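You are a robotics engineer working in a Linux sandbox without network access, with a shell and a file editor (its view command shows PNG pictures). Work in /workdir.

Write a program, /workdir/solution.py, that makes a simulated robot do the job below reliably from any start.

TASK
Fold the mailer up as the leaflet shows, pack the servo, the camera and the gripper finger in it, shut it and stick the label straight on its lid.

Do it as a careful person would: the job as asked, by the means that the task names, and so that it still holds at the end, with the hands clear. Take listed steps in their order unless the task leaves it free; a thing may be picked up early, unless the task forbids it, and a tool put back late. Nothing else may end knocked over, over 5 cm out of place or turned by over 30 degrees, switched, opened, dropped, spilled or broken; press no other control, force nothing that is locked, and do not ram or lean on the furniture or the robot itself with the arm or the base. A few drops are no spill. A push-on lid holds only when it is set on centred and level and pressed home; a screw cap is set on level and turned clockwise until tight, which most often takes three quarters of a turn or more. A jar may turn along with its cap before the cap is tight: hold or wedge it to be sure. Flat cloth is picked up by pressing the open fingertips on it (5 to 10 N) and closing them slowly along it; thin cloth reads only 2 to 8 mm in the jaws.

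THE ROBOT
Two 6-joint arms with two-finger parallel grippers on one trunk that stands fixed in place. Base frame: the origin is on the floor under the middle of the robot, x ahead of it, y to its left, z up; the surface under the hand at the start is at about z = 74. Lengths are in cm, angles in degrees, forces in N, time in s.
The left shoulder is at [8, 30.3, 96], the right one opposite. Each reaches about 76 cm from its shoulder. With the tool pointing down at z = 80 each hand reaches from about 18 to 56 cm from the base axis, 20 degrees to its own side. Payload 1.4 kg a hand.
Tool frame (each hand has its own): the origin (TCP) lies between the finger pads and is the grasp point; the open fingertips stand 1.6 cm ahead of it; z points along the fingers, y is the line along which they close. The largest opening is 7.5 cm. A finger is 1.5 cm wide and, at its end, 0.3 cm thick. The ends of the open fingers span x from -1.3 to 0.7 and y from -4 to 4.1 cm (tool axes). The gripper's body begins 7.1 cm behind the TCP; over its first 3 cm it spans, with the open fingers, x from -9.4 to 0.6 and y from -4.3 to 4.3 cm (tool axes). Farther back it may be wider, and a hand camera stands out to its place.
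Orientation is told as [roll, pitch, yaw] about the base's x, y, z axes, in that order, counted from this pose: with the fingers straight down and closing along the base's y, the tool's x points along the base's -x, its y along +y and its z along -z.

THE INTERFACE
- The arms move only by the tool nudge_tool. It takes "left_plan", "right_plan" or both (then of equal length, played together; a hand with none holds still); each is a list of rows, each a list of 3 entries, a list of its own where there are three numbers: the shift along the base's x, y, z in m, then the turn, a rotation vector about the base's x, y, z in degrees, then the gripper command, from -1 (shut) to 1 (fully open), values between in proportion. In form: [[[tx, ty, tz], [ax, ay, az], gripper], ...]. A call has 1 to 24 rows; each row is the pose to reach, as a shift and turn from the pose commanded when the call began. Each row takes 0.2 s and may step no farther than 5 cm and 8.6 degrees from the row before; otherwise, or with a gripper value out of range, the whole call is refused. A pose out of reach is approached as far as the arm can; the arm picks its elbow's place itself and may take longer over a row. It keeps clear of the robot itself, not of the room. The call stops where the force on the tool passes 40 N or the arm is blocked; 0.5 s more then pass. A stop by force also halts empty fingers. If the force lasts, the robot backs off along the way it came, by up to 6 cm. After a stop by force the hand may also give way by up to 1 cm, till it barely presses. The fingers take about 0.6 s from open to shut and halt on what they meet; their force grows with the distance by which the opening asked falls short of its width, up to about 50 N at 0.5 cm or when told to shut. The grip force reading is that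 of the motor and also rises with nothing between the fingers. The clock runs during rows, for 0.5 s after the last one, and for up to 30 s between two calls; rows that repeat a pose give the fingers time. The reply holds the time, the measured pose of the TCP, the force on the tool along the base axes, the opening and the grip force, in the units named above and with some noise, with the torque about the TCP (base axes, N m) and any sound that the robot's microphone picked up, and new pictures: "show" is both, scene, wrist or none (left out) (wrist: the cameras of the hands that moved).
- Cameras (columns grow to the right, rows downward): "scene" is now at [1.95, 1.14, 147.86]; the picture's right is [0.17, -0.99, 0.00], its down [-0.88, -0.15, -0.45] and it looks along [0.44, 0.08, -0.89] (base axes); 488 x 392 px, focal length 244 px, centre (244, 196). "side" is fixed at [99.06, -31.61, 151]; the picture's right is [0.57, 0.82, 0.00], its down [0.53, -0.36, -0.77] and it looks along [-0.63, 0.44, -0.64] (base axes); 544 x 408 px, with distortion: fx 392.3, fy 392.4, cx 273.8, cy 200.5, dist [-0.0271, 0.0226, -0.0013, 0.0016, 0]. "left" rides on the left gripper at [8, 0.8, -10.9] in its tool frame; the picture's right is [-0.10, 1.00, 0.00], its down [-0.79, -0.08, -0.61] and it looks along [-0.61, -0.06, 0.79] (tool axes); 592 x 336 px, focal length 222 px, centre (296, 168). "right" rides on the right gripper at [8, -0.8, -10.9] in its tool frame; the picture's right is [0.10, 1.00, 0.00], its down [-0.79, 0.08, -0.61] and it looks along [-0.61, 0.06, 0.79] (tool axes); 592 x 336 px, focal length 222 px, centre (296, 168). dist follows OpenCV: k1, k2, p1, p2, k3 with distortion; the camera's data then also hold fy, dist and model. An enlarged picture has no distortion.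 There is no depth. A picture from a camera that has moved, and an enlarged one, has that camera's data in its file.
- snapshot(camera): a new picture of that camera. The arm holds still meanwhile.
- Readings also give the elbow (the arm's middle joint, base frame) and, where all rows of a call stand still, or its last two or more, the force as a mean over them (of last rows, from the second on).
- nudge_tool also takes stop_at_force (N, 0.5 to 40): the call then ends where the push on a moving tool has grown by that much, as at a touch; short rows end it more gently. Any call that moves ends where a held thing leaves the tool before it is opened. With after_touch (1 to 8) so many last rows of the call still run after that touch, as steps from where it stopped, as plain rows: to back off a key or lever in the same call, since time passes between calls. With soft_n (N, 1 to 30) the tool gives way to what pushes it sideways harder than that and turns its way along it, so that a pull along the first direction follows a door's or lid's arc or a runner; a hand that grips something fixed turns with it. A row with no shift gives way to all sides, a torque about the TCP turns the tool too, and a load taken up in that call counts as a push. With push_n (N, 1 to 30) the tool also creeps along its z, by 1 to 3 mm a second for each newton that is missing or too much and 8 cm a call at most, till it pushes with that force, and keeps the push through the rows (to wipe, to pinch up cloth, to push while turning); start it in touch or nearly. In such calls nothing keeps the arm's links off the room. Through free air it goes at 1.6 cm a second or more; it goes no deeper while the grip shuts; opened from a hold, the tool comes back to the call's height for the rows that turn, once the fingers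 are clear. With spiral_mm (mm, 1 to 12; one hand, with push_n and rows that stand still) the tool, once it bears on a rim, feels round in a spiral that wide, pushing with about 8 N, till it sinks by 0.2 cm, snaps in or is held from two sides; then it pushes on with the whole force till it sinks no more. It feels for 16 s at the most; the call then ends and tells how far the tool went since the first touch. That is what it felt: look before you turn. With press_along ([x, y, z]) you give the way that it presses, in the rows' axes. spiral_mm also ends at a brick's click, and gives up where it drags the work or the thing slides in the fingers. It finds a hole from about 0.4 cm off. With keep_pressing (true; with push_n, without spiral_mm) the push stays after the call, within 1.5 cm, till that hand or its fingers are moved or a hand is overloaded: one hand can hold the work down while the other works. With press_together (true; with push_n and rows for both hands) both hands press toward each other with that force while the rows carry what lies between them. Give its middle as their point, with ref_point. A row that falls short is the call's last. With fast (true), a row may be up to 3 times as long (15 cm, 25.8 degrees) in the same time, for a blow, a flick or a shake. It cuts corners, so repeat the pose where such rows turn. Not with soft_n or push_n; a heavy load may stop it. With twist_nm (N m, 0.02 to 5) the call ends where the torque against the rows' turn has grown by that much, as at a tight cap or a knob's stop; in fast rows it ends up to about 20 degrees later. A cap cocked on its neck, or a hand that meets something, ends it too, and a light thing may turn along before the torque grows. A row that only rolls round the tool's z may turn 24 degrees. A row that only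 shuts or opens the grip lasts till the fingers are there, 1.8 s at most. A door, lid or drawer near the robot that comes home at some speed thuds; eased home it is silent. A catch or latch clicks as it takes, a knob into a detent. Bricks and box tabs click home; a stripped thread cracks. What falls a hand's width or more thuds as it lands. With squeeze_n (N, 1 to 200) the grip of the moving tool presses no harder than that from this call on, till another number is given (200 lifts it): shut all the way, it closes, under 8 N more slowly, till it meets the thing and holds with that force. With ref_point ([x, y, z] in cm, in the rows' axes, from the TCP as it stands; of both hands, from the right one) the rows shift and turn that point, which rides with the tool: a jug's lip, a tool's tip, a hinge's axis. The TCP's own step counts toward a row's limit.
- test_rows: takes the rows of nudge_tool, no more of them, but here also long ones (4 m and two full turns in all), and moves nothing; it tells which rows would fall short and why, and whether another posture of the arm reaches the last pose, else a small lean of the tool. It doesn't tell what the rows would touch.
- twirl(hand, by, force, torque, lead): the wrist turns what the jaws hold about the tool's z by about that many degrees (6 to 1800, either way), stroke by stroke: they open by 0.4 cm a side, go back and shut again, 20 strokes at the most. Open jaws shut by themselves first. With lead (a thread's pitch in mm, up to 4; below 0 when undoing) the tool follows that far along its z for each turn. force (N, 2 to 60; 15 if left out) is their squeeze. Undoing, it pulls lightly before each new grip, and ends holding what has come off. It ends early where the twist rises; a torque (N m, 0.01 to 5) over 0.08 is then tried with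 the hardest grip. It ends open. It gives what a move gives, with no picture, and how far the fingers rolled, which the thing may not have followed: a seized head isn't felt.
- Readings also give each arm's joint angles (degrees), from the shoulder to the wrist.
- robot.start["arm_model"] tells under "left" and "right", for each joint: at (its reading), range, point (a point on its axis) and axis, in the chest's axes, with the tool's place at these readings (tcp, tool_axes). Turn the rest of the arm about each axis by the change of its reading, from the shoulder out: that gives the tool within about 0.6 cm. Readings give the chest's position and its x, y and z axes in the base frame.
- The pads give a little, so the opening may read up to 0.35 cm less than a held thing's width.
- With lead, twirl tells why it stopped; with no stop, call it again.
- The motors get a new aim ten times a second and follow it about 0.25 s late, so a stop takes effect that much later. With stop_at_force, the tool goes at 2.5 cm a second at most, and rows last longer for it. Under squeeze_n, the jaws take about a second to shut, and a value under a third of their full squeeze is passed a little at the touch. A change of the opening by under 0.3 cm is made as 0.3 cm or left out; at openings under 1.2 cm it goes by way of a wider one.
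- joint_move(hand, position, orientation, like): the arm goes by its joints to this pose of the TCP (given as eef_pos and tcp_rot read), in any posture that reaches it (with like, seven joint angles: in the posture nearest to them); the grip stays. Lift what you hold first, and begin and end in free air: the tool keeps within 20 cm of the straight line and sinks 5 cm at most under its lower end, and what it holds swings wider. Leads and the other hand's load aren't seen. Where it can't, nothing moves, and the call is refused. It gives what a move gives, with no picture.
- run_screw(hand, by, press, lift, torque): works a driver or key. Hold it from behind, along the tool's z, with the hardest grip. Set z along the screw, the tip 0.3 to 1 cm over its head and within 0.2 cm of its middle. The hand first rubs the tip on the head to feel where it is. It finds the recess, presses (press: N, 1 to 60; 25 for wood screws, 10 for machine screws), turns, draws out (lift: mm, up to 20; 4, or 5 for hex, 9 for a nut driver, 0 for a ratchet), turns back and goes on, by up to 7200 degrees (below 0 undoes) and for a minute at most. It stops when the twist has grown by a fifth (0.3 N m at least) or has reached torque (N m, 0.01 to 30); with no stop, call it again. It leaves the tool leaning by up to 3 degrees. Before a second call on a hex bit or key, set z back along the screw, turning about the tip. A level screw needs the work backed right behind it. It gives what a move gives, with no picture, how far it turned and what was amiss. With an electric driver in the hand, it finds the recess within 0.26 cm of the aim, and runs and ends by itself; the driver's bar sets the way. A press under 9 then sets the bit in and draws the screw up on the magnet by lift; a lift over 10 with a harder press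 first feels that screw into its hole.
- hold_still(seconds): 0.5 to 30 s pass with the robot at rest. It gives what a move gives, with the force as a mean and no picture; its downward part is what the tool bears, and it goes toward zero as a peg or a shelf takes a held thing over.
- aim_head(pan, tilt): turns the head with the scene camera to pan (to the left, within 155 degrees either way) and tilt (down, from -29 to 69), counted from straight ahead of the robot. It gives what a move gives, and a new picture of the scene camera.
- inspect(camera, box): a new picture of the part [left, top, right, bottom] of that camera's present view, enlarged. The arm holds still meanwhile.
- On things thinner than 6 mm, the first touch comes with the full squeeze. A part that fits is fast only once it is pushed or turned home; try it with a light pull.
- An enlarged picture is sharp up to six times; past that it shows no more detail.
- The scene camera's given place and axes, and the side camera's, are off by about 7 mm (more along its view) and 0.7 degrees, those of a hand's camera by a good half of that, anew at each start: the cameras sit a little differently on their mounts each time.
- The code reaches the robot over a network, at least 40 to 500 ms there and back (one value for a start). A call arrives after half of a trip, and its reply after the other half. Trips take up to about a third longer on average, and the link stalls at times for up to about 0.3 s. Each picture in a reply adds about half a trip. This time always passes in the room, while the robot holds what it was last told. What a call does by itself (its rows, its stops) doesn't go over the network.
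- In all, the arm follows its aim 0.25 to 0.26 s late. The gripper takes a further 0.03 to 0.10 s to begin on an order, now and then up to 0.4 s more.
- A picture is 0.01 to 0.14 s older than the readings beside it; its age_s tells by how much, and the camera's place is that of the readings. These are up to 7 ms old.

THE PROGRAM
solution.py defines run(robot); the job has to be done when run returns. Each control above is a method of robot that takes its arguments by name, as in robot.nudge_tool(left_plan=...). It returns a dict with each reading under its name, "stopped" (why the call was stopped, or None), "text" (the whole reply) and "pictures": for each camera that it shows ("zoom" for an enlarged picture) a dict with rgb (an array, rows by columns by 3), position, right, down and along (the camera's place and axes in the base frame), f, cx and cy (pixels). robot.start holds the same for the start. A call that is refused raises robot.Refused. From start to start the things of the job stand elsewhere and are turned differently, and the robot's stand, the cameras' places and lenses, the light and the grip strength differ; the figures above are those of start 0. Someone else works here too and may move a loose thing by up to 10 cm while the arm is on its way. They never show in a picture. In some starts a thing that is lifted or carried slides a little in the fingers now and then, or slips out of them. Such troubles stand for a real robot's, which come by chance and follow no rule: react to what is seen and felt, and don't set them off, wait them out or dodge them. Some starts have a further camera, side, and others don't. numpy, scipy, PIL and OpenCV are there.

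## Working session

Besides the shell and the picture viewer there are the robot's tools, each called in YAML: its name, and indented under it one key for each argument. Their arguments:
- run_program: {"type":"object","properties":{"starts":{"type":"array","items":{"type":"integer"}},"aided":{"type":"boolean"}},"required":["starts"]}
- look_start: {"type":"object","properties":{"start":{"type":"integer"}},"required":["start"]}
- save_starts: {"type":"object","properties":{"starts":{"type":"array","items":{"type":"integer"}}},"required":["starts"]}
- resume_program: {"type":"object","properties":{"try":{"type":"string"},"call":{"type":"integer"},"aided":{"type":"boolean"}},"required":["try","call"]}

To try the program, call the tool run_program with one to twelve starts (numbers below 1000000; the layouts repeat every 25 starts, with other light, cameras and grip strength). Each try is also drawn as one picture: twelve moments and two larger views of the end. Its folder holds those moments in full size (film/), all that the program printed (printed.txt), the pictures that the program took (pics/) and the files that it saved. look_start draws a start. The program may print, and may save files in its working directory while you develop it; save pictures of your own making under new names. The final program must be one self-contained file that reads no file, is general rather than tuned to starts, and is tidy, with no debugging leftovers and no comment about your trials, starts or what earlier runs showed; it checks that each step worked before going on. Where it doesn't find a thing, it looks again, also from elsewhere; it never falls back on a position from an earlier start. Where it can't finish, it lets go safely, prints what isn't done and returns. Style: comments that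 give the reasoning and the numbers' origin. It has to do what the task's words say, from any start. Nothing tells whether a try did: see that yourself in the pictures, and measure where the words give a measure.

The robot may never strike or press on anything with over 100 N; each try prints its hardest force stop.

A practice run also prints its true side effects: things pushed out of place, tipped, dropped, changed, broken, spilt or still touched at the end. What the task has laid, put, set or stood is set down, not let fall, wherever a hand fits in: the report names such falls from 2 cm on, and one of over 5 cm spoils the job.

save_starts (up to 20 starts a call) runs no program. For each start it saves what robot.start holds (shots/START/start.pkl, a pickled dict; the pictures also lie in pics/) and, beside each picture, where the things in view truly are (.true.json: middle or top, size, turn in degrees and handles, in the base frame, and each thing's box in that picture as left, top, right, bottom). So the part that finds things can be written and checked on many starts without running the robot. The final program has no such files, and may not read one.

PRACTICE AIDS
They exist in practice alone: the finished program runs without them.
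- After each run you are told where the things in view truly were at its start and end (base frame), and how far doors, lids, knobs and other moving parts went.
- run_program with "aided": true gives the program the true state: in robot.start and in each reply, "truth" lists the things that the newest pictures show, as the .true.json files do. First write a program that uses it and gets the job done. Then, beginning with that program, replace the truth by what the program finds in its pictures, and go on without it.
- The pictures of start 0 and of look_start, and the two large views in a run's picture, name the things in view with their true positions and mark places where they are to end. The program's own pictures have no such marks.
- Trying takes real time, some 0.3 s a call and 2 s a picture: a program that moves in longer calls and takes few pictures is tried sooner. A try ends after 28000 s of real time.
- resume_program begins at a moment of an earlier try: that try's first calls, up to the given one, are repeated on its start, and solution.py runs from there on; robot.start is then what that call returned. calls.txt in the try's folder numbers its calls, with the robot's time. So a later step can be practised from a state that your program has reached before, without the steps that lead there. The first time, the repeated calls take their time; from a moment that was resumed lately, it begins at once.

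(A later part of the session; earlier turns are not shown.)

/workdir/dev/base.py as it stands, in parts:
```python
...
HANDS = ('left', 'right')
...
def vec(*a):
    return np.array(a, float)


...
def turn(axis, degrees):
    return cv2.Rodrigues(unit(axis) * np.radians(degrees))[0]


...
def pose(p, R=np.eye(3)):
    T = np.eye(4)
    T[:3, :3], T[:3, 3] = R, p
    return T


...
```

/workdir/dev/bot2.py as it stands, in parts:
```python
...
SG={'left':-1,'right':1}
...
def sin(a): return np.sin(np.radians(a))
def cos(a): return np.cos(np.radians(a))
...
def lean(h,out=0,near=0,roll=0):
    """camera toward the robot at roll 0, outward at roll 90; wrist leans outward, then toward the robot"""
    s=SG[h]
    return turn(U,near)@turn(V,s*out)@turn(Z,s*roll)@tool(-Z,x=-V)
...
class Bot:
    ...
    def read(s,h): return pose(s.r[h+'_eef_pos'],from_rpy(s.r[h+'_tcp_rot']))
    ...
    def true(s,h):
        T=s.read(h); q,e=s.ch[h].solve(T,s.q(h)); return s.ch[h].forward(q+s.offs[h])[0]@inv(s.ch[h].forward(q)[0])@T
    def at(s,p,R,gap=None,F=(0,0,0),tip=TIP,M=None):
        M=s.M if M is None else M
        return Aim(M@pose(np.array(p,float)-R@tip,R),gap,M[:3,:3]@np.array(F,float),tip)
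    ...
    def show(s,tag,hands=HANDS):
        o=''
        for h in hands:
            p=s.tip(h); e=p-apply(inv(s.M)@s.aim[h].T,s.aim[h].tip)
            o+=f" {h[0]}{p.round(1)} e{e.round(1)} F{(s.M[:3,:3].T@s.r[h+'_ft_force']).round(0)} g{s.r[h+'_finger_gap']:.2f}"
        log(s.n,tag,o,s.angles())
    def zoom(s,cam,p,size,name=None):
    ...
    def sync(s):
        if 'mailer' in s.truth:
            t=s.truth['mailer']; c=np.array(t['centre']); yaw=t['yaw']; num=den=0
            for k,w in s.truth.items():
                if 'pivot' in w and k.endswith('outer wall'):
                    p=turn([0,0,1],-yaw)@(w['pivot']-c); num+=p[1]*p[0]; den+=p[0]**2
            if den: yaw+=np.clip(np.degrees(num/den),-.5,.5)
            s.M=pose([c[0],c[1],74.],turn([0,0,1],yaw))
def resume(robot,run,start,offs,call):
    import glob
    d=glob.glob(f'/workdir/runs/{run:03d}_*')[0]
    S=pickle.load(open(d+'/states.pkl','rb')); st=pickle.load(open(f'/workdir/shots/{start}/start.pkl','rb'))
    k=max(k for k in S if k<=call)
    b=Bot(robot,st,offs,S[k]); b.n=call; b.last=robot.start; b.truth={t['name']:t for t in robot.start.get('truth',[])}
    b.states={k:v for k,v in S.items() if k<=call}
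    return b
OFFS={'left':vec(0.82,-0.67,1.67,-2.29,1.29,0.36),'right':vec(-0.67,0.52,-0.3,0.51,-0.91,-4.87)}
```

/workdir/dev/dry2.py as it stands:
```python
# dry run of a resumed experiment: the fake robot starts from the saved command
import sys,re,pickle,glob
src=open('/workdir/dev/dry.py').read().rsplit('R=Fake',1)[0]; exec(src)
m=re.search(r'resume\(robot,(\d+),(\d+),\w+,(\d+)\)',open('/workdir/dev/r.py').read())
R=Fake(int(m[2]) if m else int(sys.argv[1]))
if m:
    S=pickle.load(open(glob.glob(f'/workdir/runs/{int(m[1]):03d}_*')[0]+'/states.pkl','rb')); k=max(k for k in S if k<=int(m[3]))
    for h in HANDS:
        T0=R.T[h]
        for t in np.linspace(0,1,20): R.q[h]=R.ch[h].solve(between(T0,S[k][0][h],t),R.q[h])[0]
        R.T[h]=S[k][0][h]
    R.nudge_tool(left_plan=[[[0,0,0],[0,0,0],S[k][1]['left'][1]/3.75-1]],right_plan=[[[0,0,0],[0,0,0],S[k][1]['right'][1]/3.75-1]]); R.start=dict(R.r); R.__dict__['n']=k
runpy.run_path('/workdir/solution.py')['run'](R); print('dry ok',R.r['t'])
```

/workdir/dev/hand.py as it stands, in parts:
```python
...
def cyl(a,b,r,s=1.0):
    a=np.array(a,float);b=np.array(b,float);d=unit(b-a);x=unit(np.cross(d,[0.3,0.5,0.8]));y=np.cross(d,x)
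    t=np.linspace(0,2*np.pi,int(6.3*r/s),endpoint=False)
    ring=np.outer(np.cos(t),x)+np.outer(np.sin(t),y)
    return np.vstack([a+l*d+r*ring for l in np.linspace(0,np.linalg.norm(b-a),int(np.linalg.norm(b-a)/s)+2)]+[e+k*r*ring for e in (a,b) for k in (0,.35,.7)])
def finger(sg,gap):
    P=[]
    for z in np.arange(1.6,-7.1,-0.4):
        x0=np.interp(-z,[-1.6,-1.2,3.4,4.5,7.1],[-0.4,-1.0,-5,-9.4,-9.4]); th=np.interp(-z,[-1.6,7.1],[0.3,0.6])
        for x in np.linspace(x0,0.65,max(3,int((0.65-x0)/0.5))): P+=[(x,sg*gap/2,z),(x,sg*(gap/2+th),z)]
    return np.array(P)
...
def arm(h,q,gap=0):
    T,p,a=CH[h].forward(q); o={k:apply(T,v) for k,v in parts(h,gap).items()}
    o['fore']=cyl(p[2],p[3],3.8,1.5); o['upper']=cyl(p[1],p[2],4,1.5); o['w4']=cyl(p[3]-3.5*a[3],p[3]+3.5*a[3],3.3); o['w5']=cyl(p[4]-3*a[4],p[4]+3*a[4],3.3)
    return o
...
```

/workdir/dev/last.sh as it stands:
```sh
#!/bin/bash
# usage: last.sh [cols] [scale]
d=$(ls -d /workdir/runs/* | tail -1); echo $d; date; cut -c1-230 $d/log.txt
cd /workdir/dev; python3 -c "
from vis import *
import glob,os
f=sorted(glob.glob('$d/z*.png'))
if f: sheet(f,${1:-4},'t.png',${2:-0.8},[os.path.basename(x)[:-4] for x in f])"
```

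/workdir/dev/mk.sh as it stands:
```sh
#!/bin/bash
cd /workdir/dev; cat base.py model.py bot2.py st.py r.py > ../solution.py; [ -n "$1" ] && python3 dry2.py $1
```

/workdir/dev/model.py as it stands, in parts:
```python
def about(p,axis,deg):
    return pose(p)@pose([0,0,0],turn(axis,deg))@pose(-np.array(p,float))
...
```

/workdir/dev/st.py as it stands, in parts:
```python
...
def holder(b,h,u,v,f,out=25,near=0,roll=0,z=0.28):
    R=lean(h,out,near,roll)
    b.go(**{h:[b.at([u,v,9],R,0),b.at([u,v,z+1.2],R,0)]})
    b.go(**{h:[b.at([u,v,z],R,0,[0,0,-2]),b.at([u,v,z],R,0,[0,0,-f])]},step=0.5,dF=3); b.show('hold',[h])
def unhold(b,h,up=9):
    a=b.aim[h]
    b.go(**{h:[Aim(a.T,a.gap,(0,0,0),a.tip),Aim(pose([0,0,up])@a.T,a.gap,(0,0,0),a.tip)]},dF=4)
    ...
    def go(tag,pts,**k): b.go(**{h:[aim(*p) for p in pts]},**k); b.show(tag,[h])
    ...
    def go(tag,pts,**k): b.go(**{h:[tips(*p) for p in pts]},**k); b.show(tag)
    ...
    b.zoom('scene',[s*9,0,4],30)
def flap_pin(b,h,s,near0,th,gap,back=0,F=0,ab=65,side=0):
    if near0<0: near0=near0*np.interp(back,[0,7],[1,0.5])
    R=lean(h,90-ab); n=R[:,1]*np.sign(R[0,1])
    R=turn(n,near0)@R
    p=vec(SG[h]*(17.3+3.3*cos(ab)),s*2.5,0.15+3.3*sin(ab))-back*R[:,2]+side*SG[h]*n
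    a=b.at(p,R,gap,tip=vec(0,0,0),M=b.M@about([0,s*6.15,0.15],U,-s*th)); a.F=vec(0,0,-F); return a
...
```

resume_program:
  try: "033_start9"
  call: 30
  aided: true

```text
start 9: the program ran to its end; ended at 97 s after 22 calls; force stops 0; side effects: spares box right side is still touched; picture: runs/034_start9/film.png
truly, at the start (base frame, cm): mailer middle [41.5, -2.2, 74.1], turned -100.0 degrees; servo middle [28.5, 40.4, 74.9], turned 28.0 degrees; mailer inside top [41.9, -2.3, 74.3], turned -100.0 degrees; camera middle [27.8, 25.1, 74.9], turned 112.0 degrees; gripper finger middle [45.3, 44.8, 74.9], turned 16.0 degrees; label middle [33.0, -38.2, 81.5], turned -105.0 degrees; mailer left front ear middle [34.4, 11.6, 74.1], turned to -0.0 degrees (shut 90.0, open 0.0); label feeder middle [37.1, -39.3, 77.7], turned -105.0 degrees; mailer left inner wall middle [45.2, 18.1, 74.1], turned to 0.0 degrees (shut 90.0, open 0.0); mailer left wall top middle [44.5, 14.5, 74.1], turned to 0.0 degrees (shut 90.0, open 0.0); mailer left outer wall middle [43.9, 10.8, 74.1], turned to 0.0 degrees (shut 90.0, open 0.0); mailer front wall middle [32.1, -0.5, 74.1], turned to 0.0 degrees (shut 90.0, open 0.0); mailer left back ear middle [53.0, 8.2, 74.1], turned to 0.0 degrees (shut 90.0, open 0.0); mailer right inner wall middle [37.8, -22.5, 74.1], turned to 0.0 degrees (shut 90.0, open 0.0); mailer right wall top middle [38.5, -18.9, 74.1], turned to 0.0 degrees (shut 90.0, open 0.0); mailer back wall middle [50.9, -3.9, 74.1], turned to -0.0 degrees (shut 90.0, open 0.0)
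truly, at the end (base frame, cm): mailer middle [38.5, -0.8, 74.2], turned -94.0 degrees; servo middle [28.5, 40.4, 74.9], turned 28.0 degrees; mailer inside top [38.9, -0.8, 74.3], turned -94.0 degrees; camera middle [27.8, 25.1, 74.9], turned 112.0 degrees; gripper finger middle [45.3, 44.8, 74.9], turned 16.0 degrees; label middle [33.0, -38.2, 81.5], turned -105.0 degrees; mailer right wall top middle [37.4, -17.7, 74.1], turned to 2.0 degrees (shut 90.0, open 0.0); mailer right inner wall middle [37.2, -20.4, 76.5], turned to 43.1 degrees (shut 90.0, open 0.0); mailer right outer wall middle [37.7, -14.0, 74.1], turned to -0.1 degrees (shut 90.0, open 0.0); mailer right front ear middle [28.4, -12.4, 74.7], turned to 1.1 degrees (shut 90.0, open 0.0); mailer right back ear middle [44.3, -13.4, 77.4], turned to -1.2 degrees (shut 90.0, open 0.0); mailer right lid wing middle [42.1, -12.3, 86.4], turned to 0.1 degrees (shut 90.0, open 0.0); mailer left lid wing middle [43.2, 10.1, 86.2], turned to 11.4 degrees (shut 90.0, open 0.0); mailer left inner wall middle [39.8, 19.0, 76.4], turned to 41.2 degrees (shut 90.0, open 0.0); mailer left wall top middle [39.6, 16.2, 74.2], turned to 0.6 degrees (shut 90.0, open 0.0); mailer front wall middle [29.1, -0.2, 74.7], turned to 9.2 degrees (shut 90.0, open 0.0)
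truly, parts that move: mailer left front ear turns from 90 (shut) to 0 (open) degrees: -0 at the start, -0 to 0.1 on the way, 0.1 at the end; mailer left inner wall turns from 90 (shut) to 0 (open) degrees: 0 at the start, 0 to 65.7 on the way, 41.2 at the end; mailer left wall top turns from 90 (shut) to 0 (open) degrees: 0 at the start, 0 to 4.3 on the way, 0.6 at the end; mailer left outer wall turns from 90 (shut) to 0 (open) degrees: 0 at the start, -5.2 to 2.9 on the way, -0.3 at the end; mailer front wall turns from 90 (shut) to 0 (open) degrees: 0 at the start, 0 to 19.4 on the way, 9.2 at the end; mailer left back ear turns from 90 (shut) to 0 (open) degrees: 0 at the start, -1.2 to 0.2 on the way, -1.2 at the end; mailer right inner wall turns from 90 (shut) to 0 (open) degrees: 0 at the start, 0 to 67 on the way, 43.1 at the end; mailer right wall top turns from 90 (shut) to 0 (open) degrees: 0 at the start, 0 to 4.3 on the way, 2 at the end
```

```bash
cd /workdir/dev; ./last.sh 2 0.9
```

```text
/workdir/runs/034_start9
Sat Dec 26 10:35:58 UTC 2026
   # 31 ['the left forearm leant on something, up to 10 N']
31 beside  l[-17.1  19.6   2.3] e[-0.3  0.5  1.2] F[-0. -2.  2.] g0.00 F=19.3 B=19.1 Rt=1.2 Ri=43.4 M=[38.2, -0.3, 74.1],-91.0,0
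   # 32 ['the left forearm leant on something, up to 9 N']
32 under  l[-9.5 19.   0.4] e[-1.2  0.  -0.8] F[-2. -3.  0.] g0.00 F=19.3 B=20.8 Lw=2.6 Rt=1.2 Ri=43.4 M=[38.4, -0.4, 74.1],-93.0,0
33 lift35  l[-8.6 17.7  4. ] e[-0.6 -0.2 -1. ] F[-2.  4. -2.] g0.00 F=19.3 B=34.6 lid=0.9 Lw=10.3 Rt=1.2 Ri=43.3 M=[38.7, -0.6, 74.1],-95.0,0
34 lift50  l[-8.2 14.9  7.3] e[-0.4 -0.5 -1.3] F[-1.  5. -4.] g0.00 F=19.3 B=46 lid=1.6 Lw=30.3 Rt=1.2 Ri=43.3 M=[38.9, -0.7, 74.2],-96.0,0
35 lift70  l[-8.  11.4 10.6] e[-0.5  0.2 -0.8] F[-3.  6. -3.] g0.00 F=19.3 B=71.1 lid=4.2 Lw=23.2 Rt=1.1 Ri=43.2 M=[38.9, -0.7, 74.2],-96.0,0
36 lift90  l[-8.   7.3 12. ] e[-0.7  0.7 -0.7] F[-3.  5. -1.] g0.00 F=19.2 B=89.5 lid=1.7 tuck=-0.6 Lw=13.8 Rt=1.1 M=[38.4, -0.5, 74.1],-93.0,0
37 rest  l[-8.  17.2  6.5] e[-0.1  0.   0.2] F[ 1. -3. -0.] g0.00 F=19.2 B=48.4 lid=2 Lw=13.8 Rt=1.1 Ri=43.2 M=[38.4, -0.5, 74.1],-93.0,0
40 hold  r[16.3 -2.2 -0.2] e[ 0.3 -0.2 -0.5] F[-1.  0. 23.] g0.00 B=46.5 lid=1.6 tuck=-0.6 Lw=13.8 Rt=1.1 Ri=43.1 M=[38.1, -0.6, 74.2],-92.0,0
41 fold70  l[-7.7 11.  10.9] e[-0.2 -0.2 -0.5] F[-2.  3. -1.] g0.00 B=67.4 lid=1.8 tuck=-0.6 Lw=20.5 Rfe=0.8 Rbe=-0.7 Ro=2 Rt=2.1 Ri=43.1 M=[38.1, -0.7, 74.9],-92.0,3
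42 fold90  l[-7.7  6.1 12.3] e[-0.4 -0.5 -0.4] F[-2. -0. -0.] g0.00 B=92.5 lid=3.4 Lw=13.3 Rfe=0.9 Rbe=-2.3 Ro=2.4 Rt=2.1 Ri=43.1 M=[38.1, -0.7, 74.7],-92.0,3
43 fold110  l[-6.   1.2 12.9] e[ 0.  -0.5 -0.4] F[-1.  3.  0.] g0.00 lid=5 tuck=-0.6 Lw=12.6 Rfe=1.2 Rbe=-1.2 Rt=2 Ri=43.1 M=[38.1, -0.6, 74.2],-92.0,0
44 fold130  l[-3.4 -4.7 11.9] e[-0.4 -0.8 -0.5] F[-0.  1.  1.] g0.00 F=19.1 lid=5.5 tuck=-0.6 Lw=12.6 Rfe=1.2 Rbe=-1.2 Rt=2 Ri=43.1 M=[38.1, -0.6, 74.2],-92.0,0
45 fold150  l[-2.8 -7.4  8.2] e[-0.2  0.2 -0.1] F[-0.  2.  2.] g0.00 F=19.1 lid=20.6 tuck=-0.6 Lw=12.6 Rfe=1.2 Rbe=-3.5 Rt=2 Ri=43.1 M=[38.1, -0.6, 74.2],-92.0,0
46 fold165  l[-2.4 -8.9  4.3] e[-0.1  0.3 -0.2] F[-1.  2.  2.] g0.00 F=19.1 lid=42.1 tuck=-0.5 Lw=12.6 Rfe=1.2 Rbe=-6.4 Rt=2 Ri=43.1 M=[38.1, -0.6, 74.2],-92.0,0
47 fold176  l[-2.1 -9.1  2. ] e[-0.   0.7  0.5] F[-3.  1.  6.] g0.00 F=4 lid=54.1 tuck=-3.5 Lw=12.5 Rfe=1.1 Rbe=-8.8 Rt=2 Ri=43.1 M=[38.1, -0.6, 74.2],-92.0,0
48 pic 1 None F=4 lid=54.1 tuck=-3.5 Lw=12.5 Rfe=1.1 Rbe=-9.2 Rt=2 Ri=43.1 M=[38.1, -0.6, 74.2],-92.0,0
49 press  l[-2.6 -6.   2.1] e[-0.6 -4.6  1.6] F[-5. -7. 17.] g0.00 lid=59.2 tuck=-14.3 Lw=11.5 Rfe=1.1 Rbe=-7.3 Rt=2 Ri=43.1 M=[38.5, -0.8, 74.1],-94.0,0
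50 up  l[-7.4  7.5 12.9] e[-0.  -0.4  0. ] F[ 0. -3.  1.] g0.00 lid=30.8 tuck=-1.1 Lbe=-1.2 Lw=11.4 Rfe=1.1 Rbe=-1.2 Rt=2 Ri=43.1 M=[38.5, -0.8, 74.2],-94.0,0
51 off  l[-22.2  -0.2  14. ] e[-0.2 -0.2 -0. ] F[-1.  0. -1.] g0.00 F=9.2 Lt=0.6 Li=41.2 Lw=11.4 Rfe=1.1 Rbe=-1.2 Rt=2 Ri=43.1 M=[38.5, -0.8, 74.2],-94.0,0
52 pic 2 None F=9.2 Lt=0.6 Li=41.2 Lw=11.4 Rfe=1.1 Rbe=-1.2 Rt=2 Ri=43.1 M=[38.5, -0.8, 74.2],-94.0,0
```

View /workdir/dev/t.png

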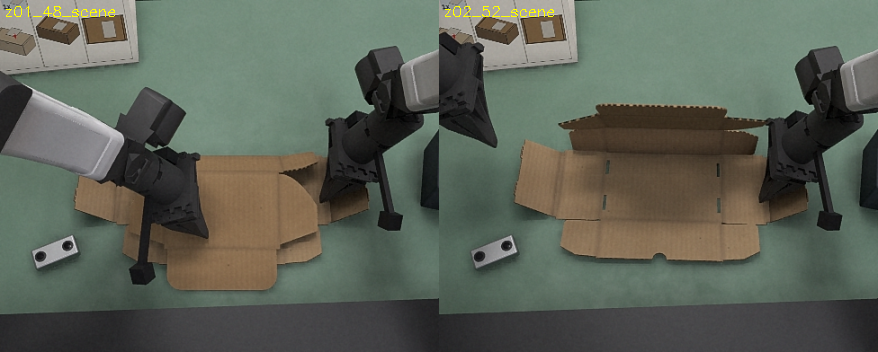

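View /workdir/runs/034_start9/film.png

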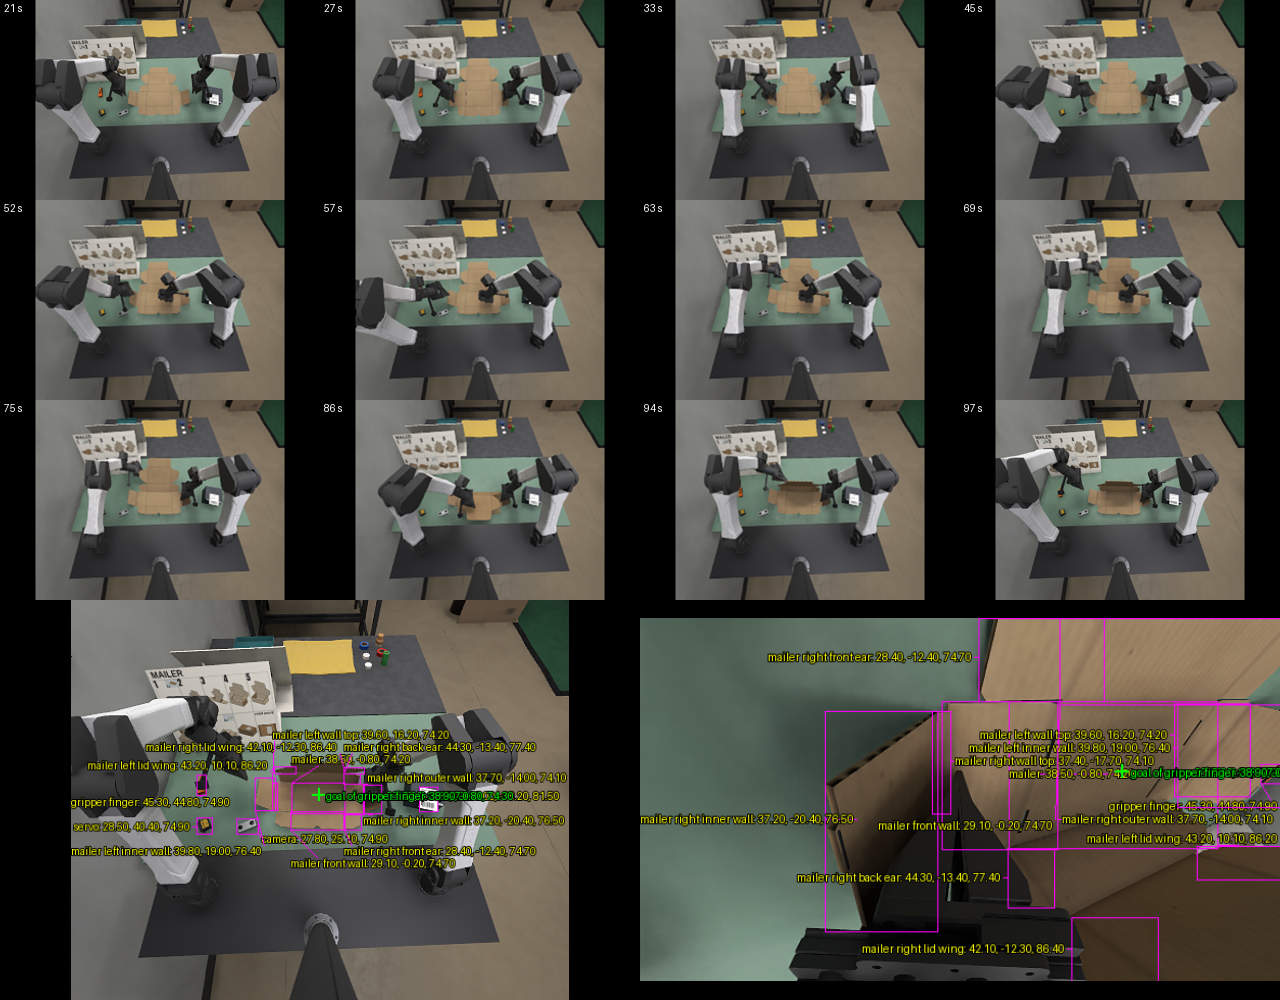

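```bash
cd /workdir/runs/034_start9; ls film; cat printed.txt | head; cd /workdir/dev; python3 - <<'E'
import json,pickle,numpy as np
np.set_printoptions(precision=1,suppress=True)
for n in range(25):
    for c in ('scene','side'):
        try: d=json.load(open(f'/workdir/shots/{n}/pics/000_{c}.true.json'))
        except: continue
        T={t['name']:t for t in (d if isinstance(d,list) else d.get('things',d.get('truth')))}
        if n==9: print(list(T))
        for k in T:
            if 'mailer' not in k and k not in('servo','camera','gripper finger','label') and 'goal' not in k and c=='scene': print(n,k,T[k].get('centre'),T[k].get('size'),T[k].get('yaw'))
st=pickle.load(open('/workdir/shots/9/start.pkl','rb')); m=st['arm_model']['left']
print(np.array(m['point'])+st['chest position'],np.array(m['axis']),m['at'],np.array(m['tcp'])+st['chest position'])
E
python3 -c "
from vis import *
import glob
f=sorted(glob.glob('/workdir/runs/034_start9/film/*'))
print(f); im=cv2.imread(f[6]); print(im.shape); cv2.imwrite('t.png',cv2.resize(im,None,fx=1.5,fy=1.5))"
```

```text
00_21s.png
01_27s.png
02_33s.png
03_45s.png
04_52s.png
05_57s.png
06_63s.png
07_69s.png
08_75s.png
09_86s.png
10_94s.png
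11_97s.png
1 label feeder [39.0, -36.5, 77.7] [12.0, 11.8, 7.5] -111.0
['mailer', 'servo', 'mailer inside', 'camera', 'gripper finger', 'label', 'mailer left front ear', 'label feeder', 'mailer left inner wall', 'mailer left wall top', 'mailer left outer wall', 'mailer front wall', 'mailer left back ear', 'mailer right inner wall', 'mailer right wall top', 'mailer back wall']
9 label feeder [37.1, -39.3, 77.7] [12.0, 11.8, 7.5] -105.0
['mailer', 'servo', 'mailer inside', 'camera', 'gripper finger', 'label', 'mailer left front ear', 'label feeder', 'mailer left inner wall', 'mailer left wall top', 'mailer left outer wall', 'mailer front wall', 'mailer left back ear', 'mailer right inner wall', 'mailer right wall top', 'mailer back wall']
22 label feeder [51.9, -29.7, 77.7] [12.0, 11.8, 7.5] -126.0
23 label feeder [44.0, -29.3, 77.7] [12.0, 11.8, 7.5] -92.0
23 leaflet [66.3, 44.8, 87.3] [42.0, 19.3, 26.5] -89.0
[[  6.   30.   91.9]
 [  7.9  29.4  96. ]
 [  7.9  29.4  96. ]
 [ 13.6  27.9 121.7]
 [ 37.8  21.1 119.5]
 [ 41.6  20.  112.1]
 [ 37.7  21.1 108.6]] [[ 0.   0.  -1. ]
 [ 0.3  1.   0. ]
 [ 0.   0.   0. ]
 [ 0.3  1.   0. ]
 [ 0.3  1.   0. ]
 [ 1.  -0.3 -0. ]
 [ 0.   0.   1. ]] [15.66, 12.88, 0.0, 95.92, 71.56, 89.73, 15.64] [33.2 21.  95.5]
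['/workdir/runs/034_start9/film/00_21s.png', '/workdir/runs/034_start9/film/01_27s.png', '/workdir/runs/034_start9/film/02_33s.png', '/workdir/runs/034_start9/film/03_45s.png', '/workdir/runs/034_start9/film/04_52s.png', '/workdir/runs/034_start9/film/05_57s.png', '/workdir/runs/034_start9/film/06_63s.png', '/workdir/runs/034_start9/film/07_69s.png', '/workdir/runs/034_start9/film/08_75s.png', '/workdir/runs/034_start9/film/09_86s.png', '/workdir/runs/034_start9/film/10_94s.png', '/workdir/runs/034_start9/film/11_97s.png']
(400, 640, 3)
```

View /workdir/dev/t.png

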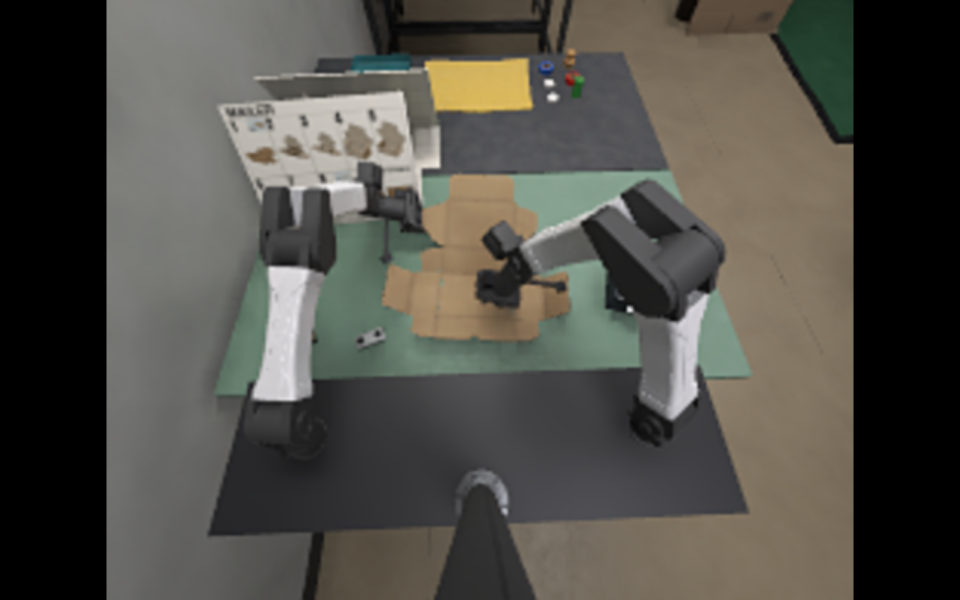

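```bash
cd /workdir/dev; python3 - <<'E'
s=open('hand.py').read()
s=s.replace("th=np.interp(-z,[-1.6,7.1],[0.3,0.6])","th=np.interp(-z,[-1.6,7.1],[0.3,1.8])")
s=s.replace("o['w5']=cyl(p[4]-3*a[4],p[4]+3*a[4],3.3)","o['w5']=cyl(p[4]-3*a[4],p[4]+6*a[4],3.5)")
open('hand.py','w').write(s)
s=open('st.py').read()
s=s[:s.index("def flap_pin(")]+'''def flap_pin(b,h,s,near0,th,gap,back=0,F=0,ab=65,side=0,dv=0):
    near0=near0*np.interp(back,[0,7],[1,0.5])
    R=lean(h,90-ab); n=R[:,1]*np.sign(R[0,1])
    R=turn(n,near0)@R
    p=vec(SG[h]*(17.3+3.3*cos(ab)),s*2.5,0.15+3.3*sin(ab))-back*R[:,2]+side*SG[h]*n
    a=b.at(p,R,gap,tip=vec(0,0,0),M=b.M@pose([0,dv,0])@about([0,s*6.15,0.15],U,-s*th)); a.F=vec(0,0,-F); return a
def rock(b,s,top,near0,f,dv=0):
    """s=+1: nose up about the back crease; s=-1: nose down about the front crease"""
    def pin(h,th,*a,**k): return flap_pin(b,h,s,near0,th,*a,dv=dv*th/top,**k)
    b.go(**{h:[pin(h,0,5,7,ab=60),pin(h,0,4.6,ab=57)] for h in HANDS}); b.show('astride')
    b.go(**{h:pin(h,0,0) for h in HANDS},hold=2); b.show('pinch')
    ths=np.linspace(0,top,5)
    b.go(**{h:[pin(h,th,0,F=f) for th in ths[1:]] for h in HANDS},step=1.5); b.show('rock')
    b.go(**{h:[pin(h,th,0) for th in ths[-2::-1]] for h in HANDS},step=1.5); b.show('back')
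    def free(*hs):
        b.go(**{h:pin(h,0,4.6,ab=57) for h in hs},hold=1); b.go(**{h:[pin(h,0,5.5,2,ab=57,side=0.5),pin(h,0,5.5,7,ab=57,side=0.5)] for h in hs}); b.show('free')
    return free
def front_wall(b):
    h='right'
    def P(al,F=0,r=5.8,out=25):
        n=vec(0,sin(al),cos(al))
        return b.at(vec(3.5,-6.15-r*cos(al),0.14+r*sin(al))-0.45*n,lean(h,out,np.interp(al,[60,150],[18,5]),90),0,F*n)
    R=lean(h,25,18,90)
    b.go(right=[b.at([6,-13,10],R,0),b.at([3.5,-14,3.5],R,0),b.at([3.5,-13.6,0.9],R,0)]); b.show('before',[h])
    b.go(right=[b.at([3.5,-12.3,1.5],R,0,[0,1,0.5]),b.at([3.5,-10.8,3.2],R,0,[0,2.5,1.5])],step=1); b.show('lift',[h])
    for al in (65,90,115,140,160):
        b.go(right=P(al,4.5),step=1.5); b.show(f'fold{al}',[h])
    for f in (10,18,26):
        a=P(170); a.F=vec(0,0,-f); b.go(right=a,hold=2); b.show(f'press{f}',[h])
    b.go(right=[P(al,F) for al,F in ((160,4),(135,2.5),(110,1),(85,0),(70,0))],step=2); b.show('up',[h])
    b.go(right=b.at([8,-10,11],R,0)); b.show('off',[h])
def back_wall(b):
    h='right'; s=1
    #      al  out near  u     r    off roll
    tab=np.array([(35,60,18,8,12.5,3.2,0),(50,66,14,7.8,12.5,1.8,0),(70,68,8,7.5,12.5,0.9,0),(90,62,3,7.3,12.7,0.5,0),(110,52,0,6,14,0.4,10),(135,32,0,2,15,0.3,60),(143,30,0,1,8,0.3,80),(150,30,0,1,6.3,0.3,80),(180,30,0,1,6.3,0.3,80)])
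    def P(al,F=0,du=0,dz=0,out=None):
        o,near,u,r,off,roll=(np.interp(al,tab[:,0],c) for c in tab.T[1:])
        n=vec(0,-sin(al),cos(al))
        return b.at(vec(s*(u+du),6.15+r*cos(al),r*sin(al)+dz)-off*n,lean(h,out or o,near,roll),0,F*n)
    b.go(right=[b.at([19,10,13],lean(h,35,15),0),P(35,du=8,dz=0.5,out=48)]); b.show('beside',[h])
    b.go(right=P(35),step=1.5); b.show('under',[h])
    for al in (50,70,90,110,135,143,150,160):
        b.go(right=P(al,F=np.interp(al,[35,75,135,150],[0,2.2,2,5])),step=2); b.show(f'fold{al}',[h])
    for f in (12,20):
        a=P(170); a.F=vec(0,0,-f); b.go(right=a,hold=2); b.show(f'press{f}',[h])
    b.zoom('scene',[0,0,3],70)
    b.go(right=[P(al,F) for al,F in ((155,4),(143,2.5),(135,1.3),(110,0.7),(90,0),(75,0))],step=2); b.show('up',[h])
    b.go(right=[P(75,du=9),b.at([20,0,16],lean(h,25),0)]); b.show('off',[h])
    b.zoom('scene',[0,0,3],70)
'''
open('st.py','w').write(s)
E
cat > r.py <<'E'
def run(robot):
    b=resume(robot,33,9,OFFS,18); b.sync()
    free=rock(b,1,78,47,1.5,-6)
    free('left'); holder(b,'left',-6,2.6,20,out=28,near=10); free('right'); b.sync()
    front_wall(b)
    unhold(b,'left',8); b.sync(); holder(b,'left',-16.2,-2,22,out=28); b.sync()
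    back_wall(b)
E
./mk.sh 9 2>&1 | tail -5
```

```text
dry ok 76.30000000000003
```

```bash
cd /workdir/dev && cat st.py && cat r.py
```

```text
def lift_sides(b,goal):
    gap=2; f=11
    def aim(h,u,z,F=(0,0),M=None):
        R=lean(h,out=8); return b.at([SG[h]*u,0,z],R,gap,[-SG[h]*F[0],0,F[1]],vec(0,SG[h]*np.sign(R[0,1])*gap/2,1.6),M)
    def both(pts,**k): b.go(**{h:[aim(h,*p) for p in pts] for h in HANDS},**k)
    both([(25.2,12),(25.2,1.5)]); both([(25.2,0,(0,-2.5))],step=0.35); b.show('down')
    both([(23.9,0,(2,-2.5)),(23.6,0,(f,-2))],step=0.5,dF=1.5); b.show('push')
    def arc(an,f=f):
        T=min(3.5,an/8); return 17+6.6*cos(an),6.8*sin(an),(f*cos(an)+T*sin(an),-f*sin(an)+T*cos(an))
    both([arc(an) for an in (3,6,9,12,15,18,21)],step=0.5); b.show('arc21')
    b.M=goal; both([arc(21)],step=1,ang=2); b.show('carried')
    for a in ((24,27,30,34,38),(42,46,50),(55,60)):
        both([arc(an) for an in a],step=0.5); b.show(f'arc{a[-1]}')
    both([(21,5.6,(2,0)),(23,5),(25,6),(25,9)],step=1.); b.show('off')
def holder(b,h,u,v,f,out=25,near=0,roll=0,z=0.28):
    R=lean(h,out,near,roll)
    b.go(**{h:[b.at([u,v,9],R,0),b.at([u,v,z+1.2],R,0)]})
    b.go(**{h:[b.at([u,v,z],R,0,[0,0,-2]),b.at([u,v,z],R,0,[0,0,-f])]},step=0.5,dF=3); b.show('hold',[h])
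def unhold(b,h,up=9):
    a=b.aim[h]
    b.go(**{h:[Aim(a.T,a.gap,(0,0,0),a.tip),Aim(pose([0,0,up])@a.T,a.gap,(0,0,0),a.tip)]},dF=4)
def rollover(b,h,near=0,v=0):
    s=SG[h]
    def aim(u,z,out,gap=0,F=(0,0)):
        R=lean(h,out,near); return b.at([s*u,v,z],R,gap,[-s*F[0],0,F[1]],vec(0,-s*np.sign(R[0,1])*(gap/2+0.15),1.6))
    def go(tag,pts,**k): b.go(**{h:[aim(*p) for p in pts]},**k); b.show(tag,[h])
    def on(to,ab,r=4.5):
        return 9.83+7.4*cos(to)+r*cos(ab),0.15+7.4*sin(to)+r*sin(ab)
    def pin(to,ab,gap,F=(0,0),back=0):
        u,z=on(to,ab,3.9+back)
        return b.at([s*u,v,z],lean(h,90-ab,near),gap,[-s*F[0],0,F[1]])
    b.go(**{h:[pin(0,65,5,back=7),pin(0,58,5,back=-0.8)]}); b.show('astride',[h])
    b.go(**{h:pin(0,62,0,back=-0.5)},hold=2); b.show('pinch',[h])
    for to,ab in ((20,72),(45,85),(70,100),(85,112)):
        b.go(**{h:pin(to,ab,0,(2.5*sin(to),2.5*cos(to)),-0.5)},step=1.5); b.show(f'up{to}',[h])
    b.go(**{h:pin(55,90,0)},step=1.5); b.jaws(**{h:3}); b.go(**{h:pin(55,90,3,back=5)}); b.show('free',[h])
def tuck(b,h,near=0,v=0):
    s=SG[h]
    def tips(I,O,F=(0,0)):
        I,O=np.array(I),np.array(O); d=O-I; m=(I+O)/2
        return b.at([s*m[0],v,m[1]],lean(h,np.degrees(np.arctan2(-d[1],d[0])),near),min(7.5,np.hypot(*d)),[-s*F[0],0,F[1]])
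    def go(tag,pts,**k): b.go(**{h:[tips(*p) for p in pts]},**k); b.show(tag)
    go('behind',[((18,16),(25,14)),((17.5,9.5),(24.5,7.5))])
    go('push',[((12,10.5),(18.3,6.4),(1,0))],step=1.5)
    go('push',[((7,10.8),(12.7,6),(2,0))],step=1.5)
    for psi,O,F in ((150,(10.6,4.6),(1,-1)),(180,(10,4.2),(0,-3)),(200,(10,3.8),(0,-3)),(220,(10,3.3),(0,-2.5)),(240,(10,3),(0.5,-2)),(255,(10,2.8),(1,-1.5)),(265,(10,2.7),(1,-1))):
        I=9.5+4.3*cos(psi)+0.2*sin(psi),6.9+4.3*sin(psi)-0.2*cos(psi)
        go(f'over{psi}',[(I,O,F)],step=1,hold=1)
    b.zoom('scene',[s*9,0,4],30)
    R=lean(h,0,near)
    b.go(**{h:b.at([s*9.5,v,2.5],R,0,[-s*0.5,0,-2])},hold=3); b.show('squeeze',[h])
    b.snap(h)
    b.go(**{h:b.at([s*9.5,v,2.5],R,3)},hold=3); b.show('open',[h])
    b.go(**{h:b.at([s*9.5,v,12],R,3)},hold=3); b.show('off',[h])
    b.zoom('scene',[s*9,0,4],30)
def flap_pin(b,h,s,near0,th,gap,back=0,F=0,ab=65,side=0,dv=0):
    near0=near0*np.interp(back,[0,7],[1,0.5])
    R=lean(h,90-ab); n=R[:,1]*np.sign(R[0,1])
    R=turn(n,near0)@R
    p=vec(SG[h]*(17.3+3.3*cos(ab)),s*2.5,0.15+3.3*sin(ab))-back*R[:,2]+side*SG[h]*n
    a=b.at(p,R,gap,tip=vec(0,0,0),M=b.M@pose([0,dv,0])@about([0,s*6.15,0.15],U,-s*th)); a.F=vec(0,0,-F); return a
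def rock(b,s,top,near0,f,dv=0):
    """s=+1: nose up about the back crease; s=-1: nose down about the front crease"""
    def pin(h,th,*a,**k): return flap_pin(b,h,s,near0,th,*a,dv=dv*th/top,**k)
    b.go(**{h:[pin(h,0,5,7,ab=60),pin(h,0,4.6,ab=57)] for h in HANDS}); b.show('astride')
    b.go(**{h:pin(h,0,0) for h in HANDS},hold=2); b.show('pinch')
    ths=np.linspace(0,top,5)
    b.go(**{h:[pin(h,th,0,F=f) for th in ths[1:]] for h in HANDS},step=1.5); b.show('rock')
    b.go(**{h:[pin(h,th,0) for th in ths[-2::-1]] for h in HANDS},step=1.5); b.show('back')
    def free(*hs):
        b.go(**{h:pin(h,0,4.6,ab=57) for h in hs},hold=1); b.go(**{h:[pin(h,0,5.5,2,ab=57,side=0.5),pin(h,0,5.5,7,ab=57,side=0.5)] for h in hs}); b.show('free')
    return free
def front_wall(b):
    h='right'
    def P(al,F=0,r=5.8,out=25):
        n=vec(0,sin(al),cos(al))
        return b.at(vec(3.5,-6.15-r*cos(al),0.14+r*sin(al))-0.45*n,lean(h,out,np.interp(al,[60,150],[18,5]),90),0,F*n)
    R=lean(h,25,18,90)
    b.go(right=[b.at([6,-13,10],R,0),b.at([3.5,-14,3.5],R,0),b.at([3.5,-13.6,0.9],R,0)]); b.show('before',[h])
    b.go(right=[b.at([3.5,-12.3,1.5],R,0,[0,1,0.5]),b.at([3.5,-10.8,3.2],R,0,[0,2.5,1.5])],step=1); b.show('lift',[h])
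    for al in (65,90,115,140,160):
        b.go(right=P(al,4.5),step=1.5); b.show(f'fold{al}',[h])
    for f in (10,18,26):
        a=P(170); a.F=vec(0,0,-f); b.go(right=a,hold=2); b.show(f'press{f}',[h])
    b.go(right=[P(al,F) for al,F in ((160,4),(135,2.5),(110,1),(85,0),(70,0))],step=2); b.show('up',[h])
    b.go(right=b.at([8,-10,11],R,0)); b.show('off',[h])
def back_wall(b):
    h='right'; s=1
    #      al  out near  u     r    off roll
    tab=np.array([(35,60,18,8,12.5,3.2,0),(50,66,14,7.8,12.5,1.8,0),(70,68,8,7.5,12.5,0.9,0),(90,62,3,7.3,12.7,0.5,0),(110,52,0,6,14,0.4,10),(135,32,0,2,15,0.3,60),(143,30,0,1,8,0.3,80),(150,30,0,1,6.3,0.3,80),(180,30,0,1,6.3,0.3,80)])
    def P(al,F=0,du=0,dz=0,out=None):
        o,near,u,r,off,roll=(np.interp(al,tab[:,0],c) for c in tab.T[1:])
        n=vec(0,-sin(al),cos(al))
        return b.at(vec(s*(u+du),6.15+r*cos(al),r*sin(al)+dz)-off*n,lean(h,out or o,near,roll),0,F*n)
    b.go(right=[b.at([19,10,13],lean(h,35,15),0),P(35,du=8,dz=0.5,out=48)]); b.show('beside',[h])
    b.go(right=P(35),step=1.5); b.show('under',[h])
    for al in (50,70,90,110,135,143,150,160):
        b.go(right=P(al,F=np.interp(al,[35,75,135,150],[0,2.2,2,5])),step=2); b.show(f'fold{al}',[h])
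    for f in (12,20):
        a=P(170); a.F=vec(0,0,-f); b.go(right=a,hold=2); b.show(f'press{f}',[h])
    b.zoom('scene',[0,0,3],70)
    b.go(right=[P(al,F) for al,F in ((155,4),(143,2.5),(135,1.3),(110,0.7),(90,0),(75,0))],step=2); b.show('up',[h])
    b.go(right=[P(75,du=9),b.at([20,0,16],lean(h,25),0)]); b.show('off',[h])
    b.zoom('scene',[0,0,3],70)
def run(robot):
    b=resume(robot,33,9,OFFS,18); b.sync()
    free=rock(b,1,78,47,1.5,-6)
    free('left'); holder(b,'left',-6,2.6,20,out=28,near=10); free('right'); b.sync()
    front_wall(b)
    unhold(b,'left',8); b.sync(); holder(b,'left',-16.2,-2,22,out=28); b.sync()
    back_wall(b)
```

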